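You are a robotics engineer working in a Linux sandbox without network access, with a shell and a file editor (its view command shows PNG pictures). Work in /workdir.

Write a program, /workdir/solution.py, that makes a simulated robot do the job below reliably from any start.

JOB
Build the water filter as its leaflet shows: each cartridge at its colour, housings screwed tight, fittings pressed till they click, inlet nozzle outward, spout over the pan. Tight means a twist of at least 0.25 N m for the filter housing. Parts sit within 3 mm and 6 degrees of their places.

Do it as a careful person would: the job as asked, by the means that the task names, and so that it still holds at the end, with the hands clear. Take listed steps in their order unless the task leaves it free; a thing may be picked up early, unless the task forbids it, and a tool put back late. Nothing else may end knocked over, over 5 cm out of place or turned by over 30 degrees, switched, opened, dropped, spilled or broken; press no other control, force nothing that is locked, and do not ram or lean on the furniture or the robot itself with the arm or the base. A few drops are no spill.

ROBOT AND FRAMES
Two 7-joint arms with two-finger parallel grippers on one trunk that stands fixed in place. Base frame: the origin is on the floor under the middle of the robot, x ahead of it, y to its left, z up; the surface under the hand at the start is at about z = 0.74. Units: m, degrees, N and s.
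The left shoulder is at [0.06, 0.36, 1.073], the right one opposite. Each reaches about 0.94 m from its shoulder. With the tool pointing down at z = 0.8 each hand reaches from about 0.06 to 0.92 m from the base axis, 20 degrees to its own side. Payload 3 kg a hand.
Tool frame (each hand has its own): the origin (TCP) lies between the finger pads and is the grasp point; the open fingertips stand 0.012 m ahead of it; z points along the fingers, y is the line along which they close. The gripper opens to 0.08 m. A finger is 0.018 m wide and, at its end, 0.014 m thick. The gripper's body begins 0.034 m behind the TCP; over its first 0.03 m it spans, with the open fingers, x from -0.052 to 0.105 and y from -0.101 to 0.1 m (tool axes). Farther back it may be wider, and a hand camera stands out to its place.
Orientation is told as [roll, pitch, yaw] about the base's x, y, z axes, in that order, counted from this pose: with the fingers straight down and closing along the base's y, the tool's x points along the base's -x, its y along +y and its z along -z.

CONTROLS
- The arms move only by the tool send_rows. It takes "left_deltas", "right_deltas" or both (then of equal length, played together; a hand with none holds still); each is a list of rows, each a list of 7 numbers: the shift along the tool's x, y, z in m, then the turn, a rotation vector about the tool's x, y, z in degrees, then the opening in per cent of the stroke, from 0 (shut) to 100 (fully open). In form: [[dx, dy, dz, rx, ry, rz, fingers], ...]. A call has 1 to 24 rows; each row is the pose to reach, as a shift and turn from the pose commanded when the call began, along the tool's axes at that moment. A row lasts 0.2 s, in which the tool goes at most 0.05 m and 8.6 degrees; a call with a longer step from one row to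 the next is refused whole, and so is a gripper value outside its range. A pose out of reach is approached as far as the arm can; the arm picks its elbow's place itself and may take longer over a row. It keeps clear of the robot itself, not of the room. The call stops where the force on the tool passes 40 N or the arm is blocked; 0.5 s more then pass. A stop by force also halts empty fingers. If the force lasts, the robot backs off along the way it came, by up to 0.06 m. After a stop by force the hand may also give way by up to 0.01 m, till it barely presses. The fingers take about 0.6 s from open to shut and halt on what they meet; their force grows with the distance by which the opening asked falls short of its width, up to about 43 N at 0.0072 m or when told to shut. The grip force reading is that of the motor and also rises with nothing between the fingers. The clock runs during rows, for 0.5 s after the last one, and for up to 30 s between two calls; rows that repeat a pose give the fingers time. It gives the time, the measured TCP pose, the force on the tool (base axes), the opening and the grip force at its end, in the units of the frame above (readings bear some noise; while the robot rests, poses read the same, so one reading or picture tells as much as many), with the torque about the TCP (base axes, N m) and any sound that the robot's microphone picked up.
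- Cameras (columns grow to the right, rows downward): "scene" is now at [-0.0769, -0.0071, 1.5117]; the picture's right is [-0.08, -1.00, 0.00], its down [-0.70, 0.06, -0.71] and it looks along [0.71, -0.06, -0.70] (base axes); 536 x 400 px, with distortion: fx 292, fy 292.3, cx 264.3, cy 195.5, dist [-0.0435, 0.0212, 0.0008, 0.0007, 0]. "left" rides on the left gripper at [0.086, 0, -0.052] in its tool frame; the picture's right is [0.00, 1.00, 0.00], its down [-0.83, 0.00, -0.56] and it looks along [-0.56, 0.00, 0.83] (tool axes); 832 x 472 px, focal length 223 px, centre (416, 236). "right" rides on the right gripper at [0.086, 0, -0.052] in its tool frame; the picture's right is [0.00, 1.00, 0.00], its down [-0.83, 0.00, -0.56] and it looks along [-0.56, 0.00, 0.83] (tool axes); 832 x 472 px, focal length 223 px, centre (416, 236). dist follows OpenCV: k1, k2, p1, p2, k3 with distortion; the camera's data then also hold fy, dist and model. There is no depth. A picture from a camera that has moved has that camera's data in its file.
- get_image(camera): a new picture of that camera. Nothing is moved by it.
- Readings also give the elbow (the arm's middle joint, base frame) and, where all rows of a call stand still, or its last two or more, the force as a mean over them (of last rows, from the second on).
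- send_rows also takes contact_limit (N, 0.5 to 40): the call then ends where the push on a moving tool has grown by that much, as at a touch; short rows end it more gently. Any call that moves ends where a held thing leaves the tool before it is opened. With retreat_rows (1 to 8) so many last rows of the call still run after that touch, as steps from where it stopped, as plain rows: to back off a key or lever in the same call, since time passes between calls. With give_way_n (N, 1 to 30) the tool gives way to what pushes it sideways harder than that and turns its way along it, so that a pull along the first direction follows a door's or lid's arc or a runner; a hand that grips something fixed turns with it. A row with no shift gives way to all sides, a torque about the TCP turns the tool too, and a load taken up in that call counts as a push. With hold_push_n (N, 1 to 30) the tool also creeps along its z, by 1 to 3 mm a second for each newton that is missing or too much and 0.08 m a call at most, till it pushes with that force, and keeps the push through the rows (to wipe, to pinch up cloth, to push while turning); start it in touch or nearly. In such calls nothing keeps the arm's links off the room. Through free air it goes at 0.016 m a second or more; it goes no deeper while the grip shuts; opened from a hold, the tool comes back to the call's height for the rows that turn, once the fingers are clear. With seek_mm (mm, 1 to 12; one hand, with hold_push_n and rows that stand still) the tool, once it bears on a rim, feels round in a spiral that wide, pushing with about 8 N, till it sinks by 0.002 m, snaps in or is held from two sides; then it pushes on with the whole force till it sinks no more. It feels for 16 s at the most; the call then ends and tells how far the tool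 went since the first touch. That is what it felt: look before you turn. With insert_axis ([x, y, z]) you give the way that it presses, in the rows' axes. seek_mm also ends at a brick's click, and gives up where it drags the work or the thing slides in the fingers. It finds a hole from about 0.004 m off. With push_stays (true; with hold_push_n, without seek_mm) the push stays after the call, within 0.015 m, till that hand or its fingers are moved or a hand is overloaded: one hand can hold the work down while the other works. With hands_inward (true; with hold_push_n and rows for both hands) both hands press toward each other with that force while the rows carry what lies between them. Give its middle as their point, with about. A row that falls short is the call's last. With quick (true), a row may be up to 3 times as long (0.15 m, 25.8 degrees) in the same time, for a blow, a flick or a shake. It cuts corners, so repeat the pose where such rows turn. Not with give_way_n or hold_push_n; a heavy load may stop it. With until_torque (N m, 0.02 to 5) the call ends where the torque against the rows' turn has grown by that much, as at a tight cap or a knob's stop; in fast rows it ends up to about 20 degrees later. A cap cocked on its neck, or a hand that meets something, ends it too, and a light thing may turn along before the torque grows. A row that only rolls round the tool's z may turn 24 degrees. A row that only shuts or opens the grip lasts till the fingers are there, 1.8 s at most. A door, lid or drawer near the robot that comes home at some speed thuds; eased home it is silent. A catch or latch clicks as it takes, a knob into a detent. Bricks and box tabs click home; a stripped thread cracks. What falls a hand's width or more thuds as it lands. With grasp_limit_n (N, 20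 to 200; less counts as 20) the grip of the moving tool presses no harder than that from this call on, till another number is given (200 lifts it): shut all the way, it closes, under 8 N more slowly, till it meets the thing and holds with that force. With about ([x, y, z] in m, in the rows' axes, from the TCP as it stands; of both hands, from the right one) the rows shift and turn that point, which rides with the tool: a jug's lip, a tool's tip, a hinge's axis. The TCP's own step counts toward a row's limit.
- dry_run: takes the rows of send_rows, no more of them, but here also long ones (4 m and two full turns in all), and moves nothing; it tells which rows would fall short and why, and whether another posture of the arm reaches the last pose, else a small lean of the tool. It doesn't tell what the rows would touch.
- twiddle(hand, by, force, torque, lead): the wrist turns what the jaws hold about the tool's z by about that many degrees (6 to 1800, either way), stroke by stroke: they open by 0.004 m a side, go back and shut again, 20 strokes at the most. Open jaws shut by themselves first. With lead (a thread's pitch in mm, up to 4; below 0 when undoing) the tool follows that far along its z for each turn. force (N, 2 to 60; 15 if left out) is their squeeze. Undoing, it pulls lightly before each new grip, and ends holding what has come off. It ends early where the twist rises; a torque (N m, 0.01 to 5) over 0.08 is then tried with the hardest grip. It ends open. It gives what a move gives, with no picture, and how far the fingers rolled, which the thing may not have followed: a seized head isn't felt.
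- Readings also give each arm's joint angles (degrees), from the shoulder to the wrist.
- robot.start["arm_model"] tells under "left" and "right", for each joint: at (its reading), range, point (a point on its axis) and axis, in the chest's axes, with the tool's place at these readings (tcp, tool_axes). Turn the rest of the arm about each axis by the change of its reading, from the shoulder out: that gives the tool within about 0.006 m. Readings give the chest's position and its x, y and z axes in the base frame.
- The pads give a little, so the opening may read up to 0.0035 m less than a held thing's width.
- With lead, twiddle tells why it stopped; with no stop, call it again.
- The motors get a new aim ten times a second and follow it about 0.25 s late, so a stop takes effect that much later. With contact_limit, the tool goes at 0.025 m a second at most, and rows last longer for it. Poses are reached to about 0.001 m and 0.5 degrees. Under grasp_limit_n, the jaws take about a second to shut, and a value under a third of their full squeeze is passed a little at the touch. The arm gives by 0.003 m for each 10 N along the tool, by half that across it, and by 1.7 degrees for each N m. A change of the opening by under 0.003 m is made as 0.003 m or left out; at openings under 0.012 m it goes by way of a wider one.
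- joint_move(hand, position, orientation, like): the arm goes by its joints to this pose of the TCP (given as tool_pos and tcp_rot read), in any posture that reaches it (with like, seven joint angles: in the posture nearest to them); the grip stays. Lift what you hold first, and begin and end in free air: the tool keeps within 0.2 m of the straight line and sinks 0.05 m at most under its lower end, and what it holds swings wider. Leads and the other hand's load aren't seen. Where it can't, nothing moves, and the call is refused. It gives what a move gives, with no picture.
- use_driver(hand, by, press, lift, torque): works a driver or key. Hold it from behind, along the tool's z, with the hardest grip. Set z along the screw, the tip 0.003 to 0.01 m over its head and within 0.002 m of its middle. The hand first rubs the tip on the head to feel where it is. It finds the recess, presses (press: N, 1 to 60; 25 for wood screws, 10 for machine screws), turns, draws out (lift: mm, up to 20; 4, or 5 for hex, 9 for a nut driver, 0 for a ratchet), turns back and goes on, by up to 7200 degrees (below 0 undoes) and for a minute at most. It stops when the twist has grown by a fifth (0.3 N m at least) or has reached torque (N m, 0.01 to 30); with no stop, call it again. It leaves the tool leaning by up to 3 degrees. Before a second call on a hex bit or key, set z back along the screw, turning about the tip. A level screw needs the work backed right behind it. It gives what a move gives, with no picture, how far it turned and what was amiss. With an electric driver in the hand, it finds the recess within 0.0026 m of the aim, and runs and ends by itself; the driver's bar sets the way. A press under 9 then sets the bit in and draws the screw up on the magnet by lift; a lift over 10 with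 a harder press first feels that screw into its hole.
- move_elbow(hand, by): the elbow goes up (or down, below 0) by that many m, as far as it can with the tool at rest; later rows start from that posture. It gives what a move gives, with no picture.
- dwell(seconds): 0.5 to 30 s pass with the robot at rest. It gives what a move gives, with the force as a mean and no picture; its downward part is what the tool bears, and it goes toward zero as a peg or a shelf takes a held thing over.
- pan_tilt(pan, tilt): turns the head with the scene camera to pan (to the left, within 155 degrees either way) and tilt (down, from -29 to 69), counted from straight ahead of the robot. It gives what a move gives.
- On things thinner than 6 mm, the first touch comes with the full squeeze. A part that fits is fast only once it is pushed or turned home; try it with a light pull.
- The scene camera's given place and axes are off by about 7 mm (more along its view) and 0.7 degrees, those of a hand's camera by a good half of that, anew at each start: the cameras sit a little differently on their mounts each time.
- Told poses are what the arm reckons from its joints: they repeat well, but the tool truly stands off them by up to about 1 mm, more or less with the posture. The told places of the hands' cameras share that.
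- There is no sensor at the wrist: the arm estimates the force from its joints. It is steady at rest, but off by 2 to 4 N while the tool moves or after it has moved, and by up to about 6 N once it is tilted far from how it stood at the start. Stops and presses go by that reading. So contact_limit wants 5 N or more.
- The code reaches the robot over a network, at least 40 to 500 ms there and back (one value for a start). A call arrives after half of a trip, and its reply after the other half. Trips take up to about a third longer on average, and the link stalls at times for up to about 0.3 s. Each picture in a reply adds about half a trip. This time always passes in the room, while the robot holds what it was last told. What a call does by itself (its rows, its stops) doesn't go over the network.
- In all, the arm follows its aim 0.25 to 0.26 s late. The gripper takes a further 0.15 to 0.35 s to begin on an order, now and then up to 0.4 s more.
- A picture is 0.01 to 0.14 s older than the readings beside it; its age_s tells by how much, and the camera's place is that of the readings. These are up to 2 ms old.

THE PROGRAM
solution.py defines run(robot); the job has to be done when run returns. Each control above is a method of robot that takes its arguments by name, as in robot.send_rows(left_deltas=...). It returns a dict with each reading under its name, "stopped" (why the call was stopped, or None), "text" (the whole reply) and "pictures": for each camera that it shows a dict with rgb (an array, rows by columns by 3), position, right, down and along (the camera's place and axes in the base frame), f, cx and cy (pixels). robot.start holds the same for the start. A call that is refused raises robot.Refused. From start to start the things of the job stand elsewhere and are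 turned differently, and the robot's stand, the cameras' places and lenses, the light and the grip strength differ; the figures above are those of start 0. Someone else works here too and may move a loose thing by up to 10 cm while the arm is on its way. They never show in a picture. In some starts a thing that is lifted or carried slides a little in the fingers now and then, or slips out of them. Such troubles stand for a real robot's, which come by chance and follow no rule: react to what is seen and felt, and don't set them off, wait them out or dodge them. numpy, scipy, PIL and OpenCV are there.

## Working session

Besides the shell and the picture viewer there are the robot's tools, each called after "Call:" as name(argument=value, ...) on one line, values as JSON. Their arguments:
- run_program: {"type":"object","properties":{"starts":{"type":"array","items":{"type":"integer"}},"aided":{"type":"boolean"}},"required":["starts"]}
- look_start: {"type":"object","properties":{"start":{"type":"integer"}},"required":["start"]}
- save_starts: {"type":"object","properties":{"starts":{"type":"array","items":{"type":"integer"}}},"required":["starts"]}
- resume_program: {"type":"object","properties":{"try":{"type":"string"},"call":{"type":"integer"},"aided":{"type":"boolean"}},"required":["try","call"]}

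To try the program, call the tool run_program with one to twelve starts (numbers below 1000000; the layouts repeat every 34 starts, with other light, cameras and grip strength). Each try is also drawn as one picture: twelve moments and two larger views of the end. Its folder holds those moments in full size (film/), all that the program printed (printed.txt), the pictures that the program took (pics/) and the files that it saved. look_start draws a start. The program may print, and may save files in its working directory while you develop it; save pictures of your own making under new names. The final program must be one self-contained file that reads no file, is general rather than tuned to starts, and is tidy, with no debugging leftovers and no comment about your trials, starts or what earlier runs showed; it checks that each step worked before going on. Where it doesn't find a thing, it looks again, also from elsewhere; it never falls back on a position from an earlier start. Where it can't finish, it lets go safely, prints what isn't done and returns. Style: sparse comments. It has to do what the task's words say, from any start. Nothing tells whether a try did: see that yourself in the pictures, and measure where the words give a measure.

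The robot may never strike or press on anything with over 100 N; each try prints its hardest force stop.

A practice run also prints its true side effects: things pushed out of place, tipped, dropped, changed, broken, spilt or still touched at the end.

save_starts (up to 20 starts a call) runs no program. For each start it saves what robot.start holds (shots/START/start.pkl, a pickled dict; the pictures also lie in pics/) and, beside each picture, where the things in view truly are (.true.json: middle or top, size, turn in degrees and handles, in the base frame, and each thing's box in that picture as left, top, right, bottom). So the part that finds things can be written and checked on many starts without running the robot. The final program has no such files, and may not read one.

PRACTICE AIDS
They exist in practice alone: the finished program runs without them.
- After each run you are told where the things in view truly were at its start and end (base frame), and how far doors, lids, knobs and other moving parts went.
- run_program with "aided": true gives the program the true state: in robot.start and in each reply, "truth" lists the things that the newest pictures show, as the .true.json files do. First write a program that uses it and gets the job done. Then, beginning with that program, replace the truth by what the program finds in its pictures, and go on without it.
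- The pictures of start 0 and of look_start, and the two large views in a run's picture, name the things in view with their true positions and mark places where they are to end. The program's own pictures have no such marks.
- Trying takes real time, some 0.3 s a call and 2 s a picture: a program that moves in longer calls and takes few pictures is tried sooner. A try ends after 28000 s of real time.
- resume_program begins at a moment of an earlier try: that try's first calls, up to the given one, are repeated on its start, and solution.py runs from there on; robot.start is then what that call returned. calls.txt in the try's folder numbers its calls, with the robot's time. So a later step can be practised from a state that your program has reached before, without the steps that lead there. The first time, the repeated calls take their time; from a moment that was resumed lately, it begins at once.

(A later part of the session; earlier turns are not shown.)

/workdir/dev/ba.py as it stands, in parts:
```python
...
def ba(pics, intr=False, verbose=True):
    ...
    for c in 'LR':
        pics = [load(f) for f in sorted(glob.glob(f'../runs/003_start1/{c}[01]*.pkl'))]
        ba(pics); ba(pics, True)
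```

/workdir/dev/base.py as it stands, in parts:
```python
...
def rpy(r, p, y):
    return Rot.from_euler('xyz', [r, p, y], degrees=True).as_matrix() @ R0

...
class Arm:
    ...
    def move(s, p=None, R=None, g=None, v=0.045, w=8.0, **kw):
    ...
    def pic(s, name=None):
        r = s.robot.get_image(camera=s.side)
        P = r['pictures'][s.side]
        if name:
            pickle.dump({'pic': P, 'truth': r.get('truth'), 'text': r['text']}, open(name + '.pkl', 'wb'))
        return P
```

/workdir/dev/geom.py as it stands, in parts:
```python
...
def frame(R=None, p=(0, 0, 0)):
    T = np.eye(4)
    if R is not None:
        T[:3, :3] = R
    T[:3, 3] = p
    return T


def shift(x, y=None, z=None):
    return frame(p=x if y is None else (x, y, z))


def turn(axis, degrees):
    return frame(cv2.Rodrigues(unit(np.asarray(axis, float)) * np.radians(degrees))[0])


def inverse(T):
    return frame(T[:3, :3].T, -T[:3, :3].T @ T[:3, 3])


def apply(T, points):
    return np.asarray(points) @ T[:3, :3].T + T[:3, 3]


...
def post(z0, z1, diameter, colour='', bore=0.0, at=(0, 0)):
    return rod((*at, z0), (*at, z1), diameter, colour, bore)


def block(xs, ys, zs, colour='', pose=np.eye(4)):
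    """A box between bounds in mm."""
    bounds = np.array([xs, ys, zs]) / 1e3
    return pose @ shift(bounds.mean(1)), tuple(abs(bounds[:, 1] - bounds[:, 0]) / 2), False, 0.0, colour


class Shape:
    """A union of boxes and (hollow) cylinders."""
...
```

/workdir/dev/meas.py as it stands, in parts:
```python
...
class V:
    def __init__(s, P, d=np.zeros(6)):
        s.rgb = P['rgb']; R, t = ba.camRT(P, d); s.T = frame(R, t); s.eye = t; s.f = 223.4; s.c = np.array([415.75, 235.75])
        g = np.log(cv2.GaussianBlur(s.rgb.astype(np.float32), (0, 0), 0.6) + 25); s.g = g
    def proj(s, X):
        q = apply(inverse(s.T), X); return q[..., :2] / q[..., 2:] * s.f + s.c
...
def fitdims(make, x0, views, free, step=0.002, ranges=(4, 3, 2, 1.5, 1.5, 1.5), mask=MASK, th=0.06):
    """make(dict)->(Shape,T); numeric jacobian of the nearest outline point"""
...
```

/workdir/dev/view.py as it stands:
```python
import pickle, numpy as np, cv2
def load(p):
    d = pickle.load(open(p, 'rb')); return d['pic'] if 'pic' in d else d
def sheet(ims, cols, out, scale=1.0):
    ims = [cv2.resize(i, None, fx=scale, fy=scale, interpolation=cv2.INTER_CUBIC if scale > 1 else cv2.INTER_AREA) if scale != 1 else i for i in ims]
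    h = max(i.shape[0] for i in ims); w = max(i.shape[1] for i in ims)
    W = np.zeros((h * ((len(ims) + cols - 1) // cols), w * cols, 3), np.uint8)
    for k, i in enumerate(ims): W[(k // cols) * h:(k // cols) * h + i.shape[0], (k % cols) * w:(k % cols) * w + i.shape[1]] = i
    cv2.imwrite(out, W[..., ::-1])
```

View /tmp/a.png

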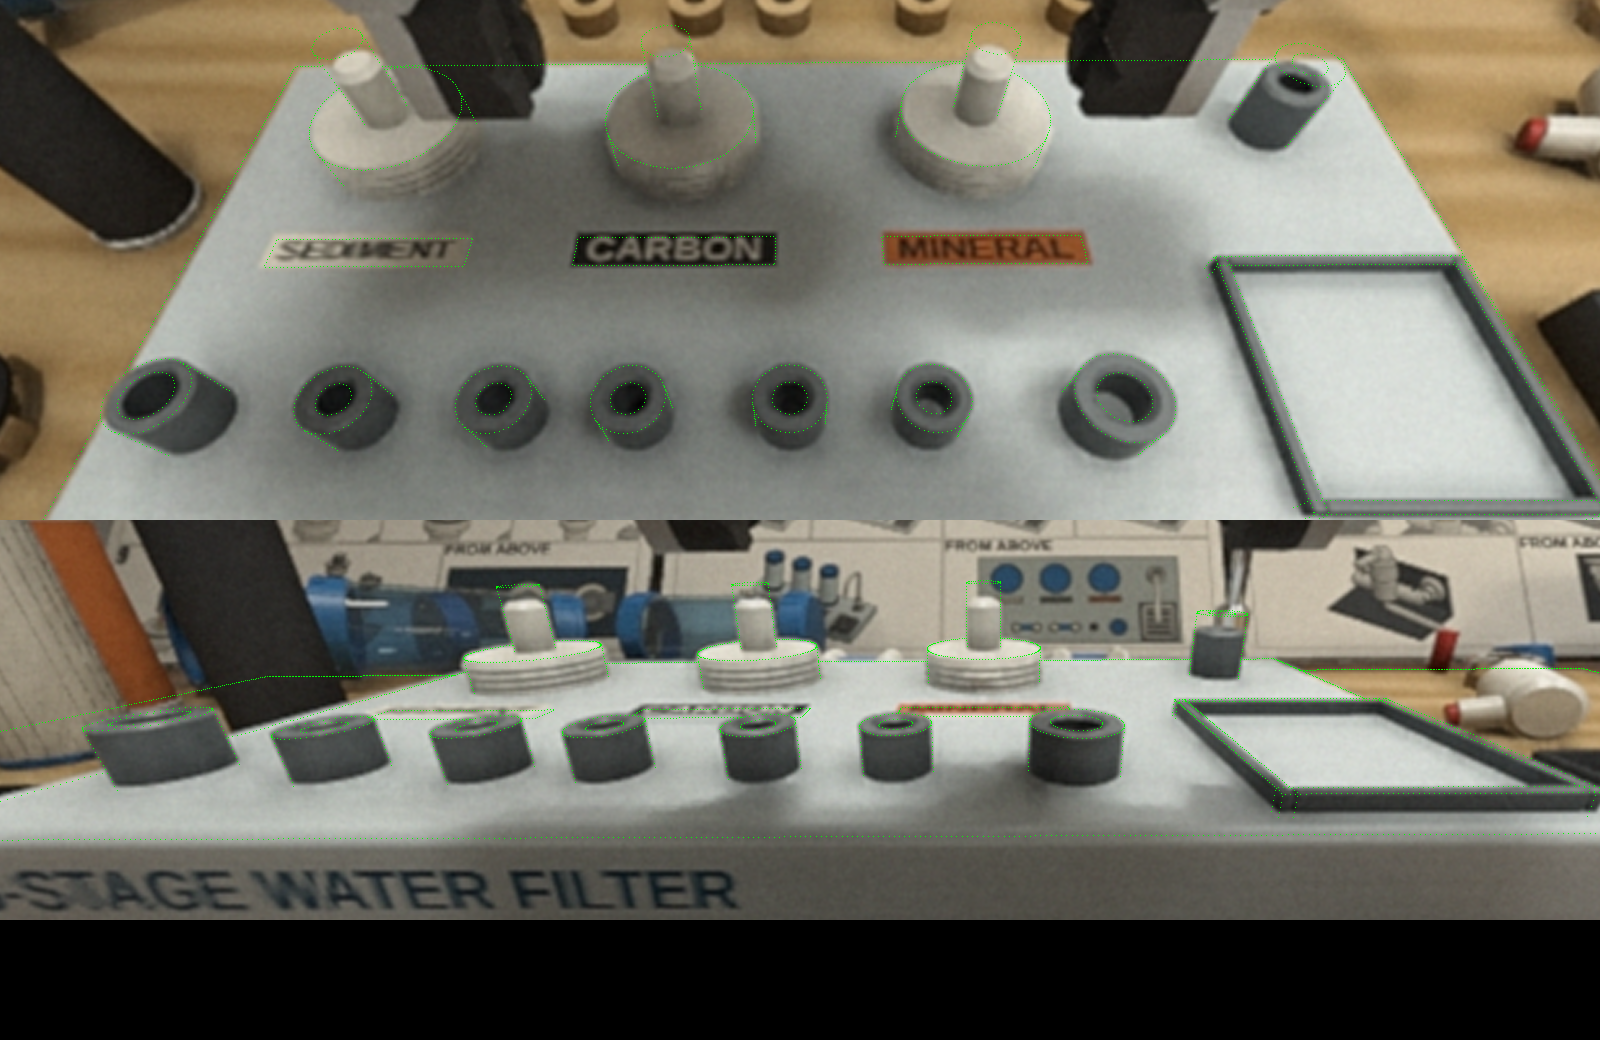

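```bash
cd /workdir/dev; sed -i 's/g = np.log(cv2.GaussianBlur(s.rgb.astype(np.float32), (0, 0), 0.6) + 25); s.g = g/s.g = cv2.GaussianBlur(s.rgb.astype(np.float32), (0, 0), 0.6) \/ 120/' meas.py; cat > m1.py <<'EOF'
from meas import *
D='../runs/003_start1/'
pics=[load(f) for f in sorted(glob.glob(D+'L[01]*.pkl'))]; d=pickle.load(open('/tmp/dL.pkl','rb'))
vs=[V(P,d) for P in pics]
x=dict(cx=627.5,cy=-5.4,zt=780,xs=-50,xb=40,db=43,hb=792,dsp=12.5,hsp=810,
  ysp=-135,xsp=45,dso=17.5,dsi=9.5,hso=798,fh=784.2,xl=0,ll=27.5,lw=5.5,
  o=16.4,b=8.5,h=791.5,o0=18.5,b0=12,h0=793.5,o6=21,b6=12,h6=791.5,fx=34,fy=32,ft=3)
def make(x):
    S=[block((-500,500),(-500,500),(770,x['zt']))]
    for i,y in enumerate([150,110,74,44,8,-24,-66]):
        k='0' if i==0 else '6' if i==6 else ''
        S.append(post(x['zt'],x['h'+k],x['o'+k],'',x['b'+k],(x['xs'],y)))
    for y in (125,40,-45):
        S+= [post(x['zt'],x['hb'],x['db'],'',0,(x['xb'],y)),post(x['hb'],x['hsp'],x['dsp'],'',0,(x['xb'],y))]
        S.append(block((x['xl']-x['lw'],x['xl']+x['lw']),(y-x['ll'],y+x['ll']),(x['zt']-1,x['zt']+0.2)))
    S.append(post(x['zt'],x['hso'],x['dso'],'',x['dsi'],(x['xsp'],x['ysp'])))
    z=(x['zt'],x['fh']); a,b,t=x['fx'],x['fy'],x['ft']; T=shift(-0.04,-0.135,0)
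    S+=[block((-a,t-a),(-b,b),z,'',T),block((a-t,a),(-b,b),z,'',T),block((-a,a),(-b,t-b),z,'',T),block((-a,a),(b-t,b),z,'',T)]
    return Shape(*S),shift(x['cx']/1e3,x['cy']/1e3,0)
x=fitdims(make,x,vs,list(x),ranges=(2,1.5,1.2,1,1))
# gripper views in the right tool frame
ims=[]
for n,ax in (('G0',0),('G90',1),('G-90',1)):
    dd=pickle.load(open(D+n+'.pkl','rb')); v=V(dd['pic'],d); yaw=float(n[1:])
    T=shift(0.42,-0.12,1.0)@turn(Z,yaw)@frame(np.diag([-1.,1,-1]))
    us=np.arange(-0.13,0.13,0.0005); zs=np.arange(-0.2,0.03,0.0005)
    P=np.zeros((len(zs),len(us),3)); P[...,ax]=us[None]; P[...,2]=zs[:,None]
    im=cv2.remap(v.rgb,v.proj(apply(T,P)).astype(np.float32),None,cv2.INTER_CUBIC)
    for u in range(-120,121,20): c=int((u+130)*2); im[::4,c]=(0,255,0); cv2.putText(im,str(u),(c-10,455),0,0.35,(0,255,0))
    for z in range(-180,21,20): c=int((z+200)*2); im[c,::4]=(0,255,0); cv2.putText(im,str(z),(0,c),0,0.35,(0,255,0))
    ims.append(im); print(n,apply(inverse(T),v.eye).round(3))
sheet(ims,3,'/tmp/a.png')
EOF
time python3 m1.py
```

```text
n 18679 med 0.37 {'cx': 627.34, 'cy': -5.4, 'zt': 780.0, 'xs': -49.73, 'xb': 40.25, 'db': 42.35, 'hb': 791.69, 'dsp': 12.74, 'hsp': 807.61, 'ysp': -134.97, 'xsp': 45.03, 'dso': 18.43, 'dsi': 8.82, 'hso': 796.95, 'fh': 784.41, 'xl': 0.13, 'll': 27.7, 'lw': 5.75, 'o': 16.67, 'b': 8.6, 'h': 791.32, 'o0': 18.52, 'b0': 11.71, 'h0': 793.02, 'o6': 21.64, 'b6': 13.3, 'h6': 791.43, 'fx': 33.86, 'fy': 31.8, 'ft': 2.61}
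G0 [ 0.057  0.29  -0.059]
G90 [-0.29   0.057 -0.059]
G-90 [ 0.29  -0.057 -0.059]
real	0m4.966s
user	0m5.332s
sys	0m0.419s
```

View /tmp/a.png

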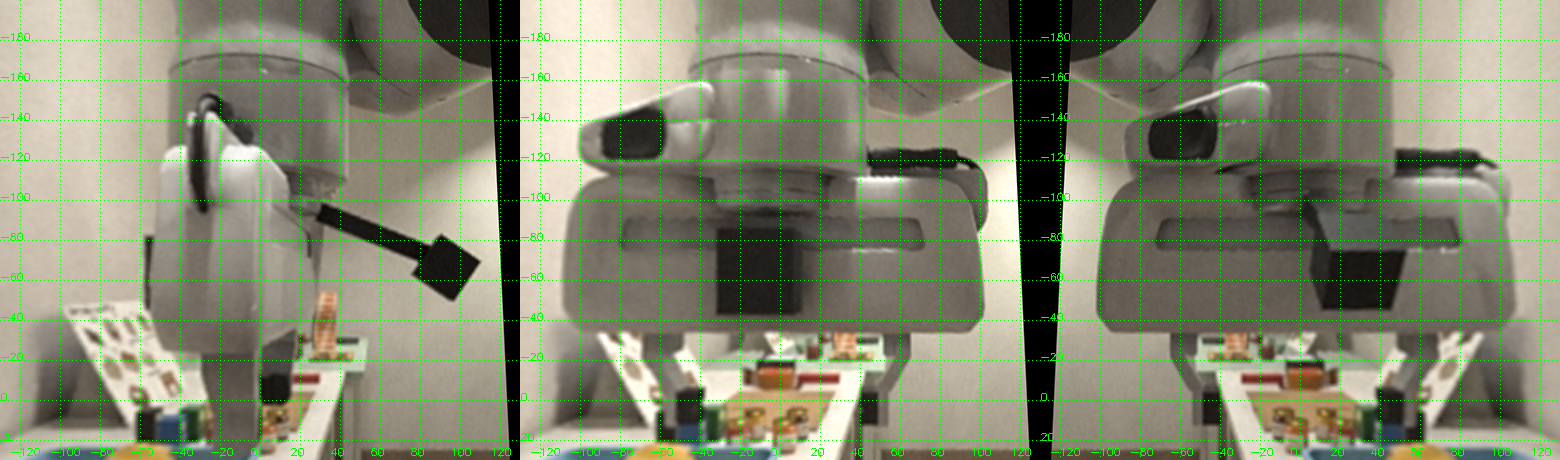

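```bash
cd /workdir
cat dev/base.py > solution.py; cat >> solution.py <<'EOF'

def cam(A, c, yaw, tilt, name):
    R = Rot.from_euler('z', yaw, degrees=True).as_matrix() @ rpy(0, 34.26 - tilt, 0)
    p = np.array(c) - R @ np.array([0.086, 0, -0.052])
    if abs(yaw - A.yaw) > 100:
        A.move((p + A.p) / 2 + [0, 0, 0.03], rpy(0, 0, (yaw + A.yaw) / 2))
    A.yaw = yaw
    r = A.move(p, R)
    print(name, p.round(3), r['stopped'], r[A.side + '_joint angles'], [l for l in r['text'].split('\n') if 'reach' in l])
    A.robot.dwell(seconds=0.5)
    A.pic(name)

def run(robot):
    L, Rr = Arm(robot, 'left'), Arm(robot, 'right')
    L.yaw = Rr.yaw = 0
    col = [t for t in robot.start['truth'] if t['name'] == 'spout collar'][0]['centre']
    C = np.array([col[0] - 0.135, col[1] + 0.33, 0])
    pickle.dump({'truth': robot.start['truth'], 'C': C}, open('start.pkl', 'wb'))
    Rr.move([0.35, -0.45, 1.1])
    for k, (c, yaw, tilt) in enumerate([((-0.12, 0.05, 1.0), 0, 25), ((-0.02, 0.2, 1.02), -60, 35), ((-0.02, 0.3, 1.03), 0, 20), ((0.17, 0.3, 1.03), -170, 0), ((0.17, 0.08, 1.0), -180, 0)]):
        cam(L, C + c, yaw, tilt, f'L{k}')
    L.move([0.5, 0.35, 1.1], rpy(0, 0, -90)); L.move([0.35, 0.45, 1.1], rpy(0, 0, 0))
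    for k, (c, yaw, tilt) in enumerate([((-0.14, -0.05, 1.0), 0, 25), ((-0.06, -0.22, 1.02), 60, 35), ((-0.12, -0.28, 1.0), 0, 15), ((0.16, -0.33, 1.04), 170, 0), ((0.19, -0.12, 1.05), 180, 0)]):
        cam(Rr, C + c, yaw, tilt, f'R{k}')
EOF
```

```text
(no output)
```

Call:
run_program(starts=[2,3], aided=true)

```text
start 2: the program ran to its end; ended at 53 s after 35 calls; force stops 0; side effects: none; picture: runs/004_start2/film.png
truly, at the start (base frame, m): sealing ring middle [0.583, 0.335, 0.76], turned -90.0 degrees; sediment cartridge middle [0.702, 0.284, 0.796], turned -152.0 degrees; sealing ring middle [0.583, 0.245, 0.76], turned -90.0 degrees; carbon cartridge middle [0.699, 0.22, 0.796], turned 44.0 degrees; sealing ring middle [0.678, -0.37, 0.76], turned -90.0 degrees; mineral cartridge middle [0.668, 0.36, 0.796], turned -90.0 degrees; inlet sieve middle [0.802, -0.405, 0.762], turned -179.0 degrees; drip pan middle [0.577, -0.283, 0.758], turned 116.0 degrees; drip grid middle [0.556, -0.374, 0.761], turned 26.0 degrees; spout collar middle [0.763, -0.335, 0.762], turned -90.0 degrees; filter housing middle [0.783, 0.371, 0.775], turned 0.0 degrees; filter housing middle [0.765, 0.272, 0.809], turned -90.0 degrees; filter housing middle [0.79, 0.166, 0.775], turned 0.0 degrees; link tube middle [0.811, 0.024, 0.753], turned -166.0 degrees; link tube middle [0.837, 0.07, 0.747], turned -159.0 degrees; inlet elbow middle [0.716, -0.282, 0.76], turned -17.0 degrees
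truly, at the end (base frame, m): sealing ring middle [0.583, 0.335, 0.76], turned -90.0 degrees; sediment cartridge middle [0.702, 0.284, 0.796], turned -152.0 degrees; sealing ring middle [0.583, 0.245, 0.76], turned -90.0 degrees; carbon cartridge middle [0.699, 0.22, 0.796], turned 44.0 degrees; sealing ring middle [0.678, -0.37, 0.76], turned -90.0 degrees; mineral cartridge middle [0.668, 0.36, 0.796], turned -90.0 degrees; inlet sieve middle [0.802, -0.405, 0.762], turned -179.0 degrees; drip pan middle [0.577, -0.283, 0.758], turned 116.0 degrees; drip grid middle [0.556, -0.374, 0.761], turned 26.0 degrees; spout collar middle [0.763, -0.335, 0.762], turned -90.0 degrees; filter housing middle [0.783, 0.371, 0.775], turned 0.0 degrees; filter housing middle [0.765, 0.272, 0.809], turned -90.0 degrees; filter housing middle [0.79, 0.166, 0.775], turned 0.0 degrees; link tube middle [0.811, 0.024, 0.753], turned -166.0 degrees; link tube middle [0.837, 0.07, 0.747], turned -159.0 degrees; inlet elbow middle [0.716, -0.282, 0.76], turned -17.0 degrees
L0 [0.585 0.045 0.935] None [20.1, 24.2, 10.9, 105.3, 0.1, 58.8, 30.4] []
L1 [0.651 0.12  0.969] None [7.3, 21.9, 16.1, 105.5, -6.7, 53.0, -33.9] []
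L2 [0.679 0.295 0.958] None [3.0, 27.4, 3.0, 94.9, 0.2, 71.9, 5.8] []
L3 [0.757 0.288 0.939] None [-7.0, 27.4, 10.7, 111.1, -54.2, 13.6, -119.2] []
L4 [0.756 0.075 0.909] None [9.7, 38.3, 13.1, 97.2, -58.3, 21.2, -111.2] []
R0 [ 0.565 -0.055  0.935] None [15.1, 21.2, 16.2, 110.4, -1.5, 57.4, 31.2] []
R1 [ 0.611 -0.15   0.969] None [1.7, 14.4, 19.8, 116.7, -5.6, 49.4, -35.7] []
R2 [ 0.572 -0.285  0.923] None [-0.8, 16.3, 8.8, 117.8, 0.2, 64.9, 8.1] []
R3 [ 0.747 -0.328  0.949] None [-11.6, 24.7, 11.4, 114.6, -52.9, 11.2, -123.1] []
R4 [ 0.776 -0.125  0.959] None [1.9, 34.0, 17.6, 98.4, -51.9, 22.7, -122.0] []

start 3: the program ran to its end; ended at 54 s after 35 calls; force stops 0; side effects: none; picture: runs/004_start3/film.png
truly, at the start (base frame, m): sealing ring middle [0.583, 0.335, 0.76], turned -90.0 degrees; sediment cartridge middle [0.678, 0.279, 0.796], turned 88.0 degrees; sealing ring middle [0.583, 0.245, 0.76], turned -90.0 degrees; carbon cartridge middle [0.668, 0.224, 0.796], turned -90.0 degrees; sealing ring middle [0.678, -0.37, 0.76], turned -90.0 degrees; mineral cartridge middle [0.668, 0.36, 0.796], turned -90.0 degrees; inlet sieve middle [0.735, -0.272, 0.762], turned -149.0 degrees; drip pan middle [0.437, -0.148, 0.749], turned 105.0 degrees; drip grid middle [0.531, -0.348, 0.757], turned 180.0 degrees; spout collar middle [0.763, -0.335, 0.762], turned -90.0 degrees; filter housing middle [0.734, 0.38, 0.775], turned 90.0 degrees; filter housing middle [0.759, 0.255, 0.776], turned 0.0 degrees; filter housing middle [0.765, 0.184, 0.809], turned -90.0 degrees; link tube middle [0.833, 0.034, 0.747], turned -103.0 degrees; link tube middle [0.747, 0.003, 0.756], turned 103.0 degrees; inlet elbow middle [0.819, -0.393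, 0.754], turned -7.0 degrees
truly, at the end (base frame, m): sealing ring middle [0.583, 0.335, 0.76], turned -90.0 degrees; sediment cartridge middle [0.678, 0.279, 0.796], turned 88.0 degrees; sealing ring middle [0.583, 0.245, 0.76], turned -90.0 degrees; carbon cartridge middle [0.668, 0.224, 0.796], turned -90.0 degrees; sealing ring middle [0.678, -0.37, 0.76], turned -90.0 degrees; mineral cartridge middle [0.668, 0.36, 0.796], turned -90.0 degrees; inlet sieve middle [0.735, -0.272, 0.762], turned -149.0 degrees; drip pan middle [0.437, -0.148, 0.749], turned 105.0 degrees; drip grid middle [0.531, -0.348, 0.757], turned 180.0 degrees; spout collar middle [0.763, -0.335, 0.762], turned -90.0 degrees; filter housing middle [0.734, 0.38, 0.775], turned 90.0 degrees; filter housing middle [0.759, 0.255, 0.776], turned 0.0 degrees; filter housing middle [0.765, 0.184, 0.809], turned -90.0 degrees; link tube middle [0.833, 0.034, 0.747], turned -103.0 degrees; link tube middle [0.747, 0.003, 0.756], turned 103.0 degrees; inlet elbow middle [0.819, -0.393, 0.754], turned -7.0 degrees
L0 [0.585 0.045 0.935] None [23.2, 24.0, 7.3, 105.2, 1.9, 59.1, 29.1] []
L1 [0.651 0.12  0.969] None [10.6, 21.7, 12.5, 105.2, -4.9, 53.3, -34.9] []
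L2 [0.679 0.295 0.958] None [6.0, 27.3, -0.4, 94.9, 1.6, 71.9, 5.0] []
L3 [0.757 0.288 0.939] None [-4.1, 27.2, 7.6, 111.4, -52.2, 12.5, -119.8] []
L4 [0.756 0.075 0.909] None [11.8, 38.0, 10.6, 97.3, -55.8, 20.5, -112.7] []
R0 [ 0.565 -0.055  0.935] None [14.9, 21.0, 16.2, 110.7, -1.2, 57.0, 31.1] []
R1 [ 0.611 -0.15   0.969] None [1.7, 14.3, 19.8, 116.8, -5.7, 49.4, -35.4] []
R2 [ 0.572 -0.285  0.923] None [-0.9, 16.4, 8.7, 117.7, 0.4, 64.9, 8.0] []
R3 [ 0.747 -0.328  0.949] None [-11.8, 24.7, 11.6, 114.6, -52.7, 11.3, -123.4] []
R4 [ 0.776 -0.125  0.959] None [1.8, 33.9, 17.7, 98.4, -51.6, 23.0, -122.1] []
```

```bash
cd /workdir/dev; python3 -c "
from view import *
import glob
D=glob.glob('../runs/*_start2')[0]+'/'
sheet([load(D+n+'.pkl')['rgb'] for n in ['L3','L4','R3','R4']],2,'/tmp/a.png')
"
```

```text
(no output)
```

View /tmp/a.png

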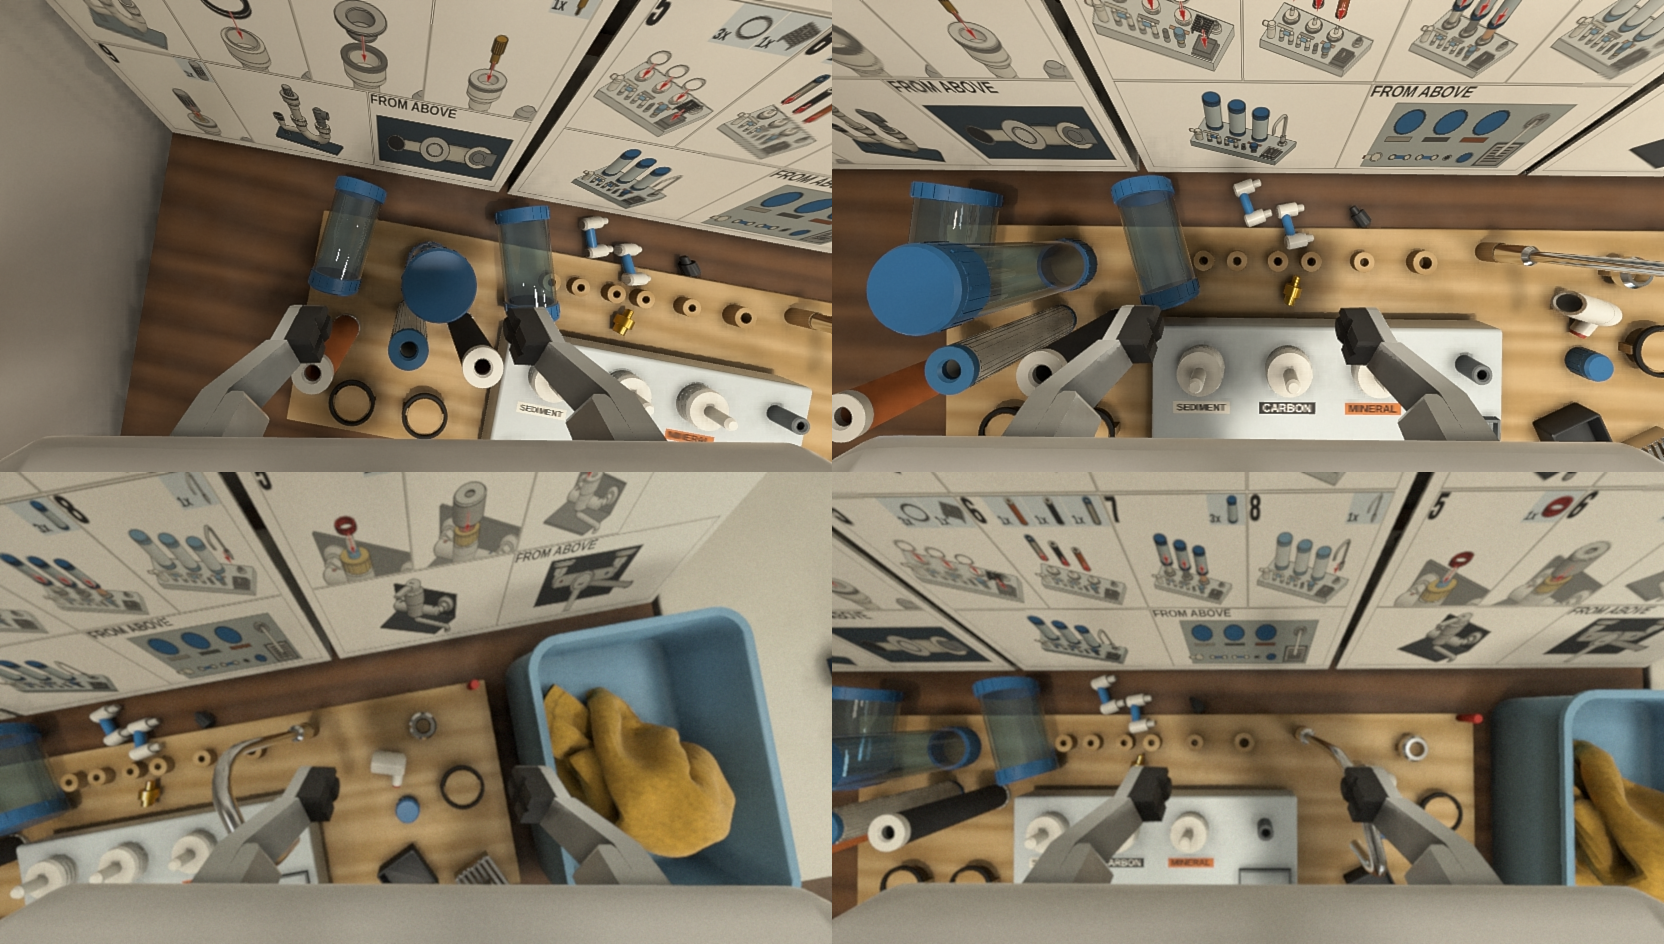

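```bash
cd /workdir; sed -i '/print(name, p.round/d' solution.py
```

```text
(no output)
```

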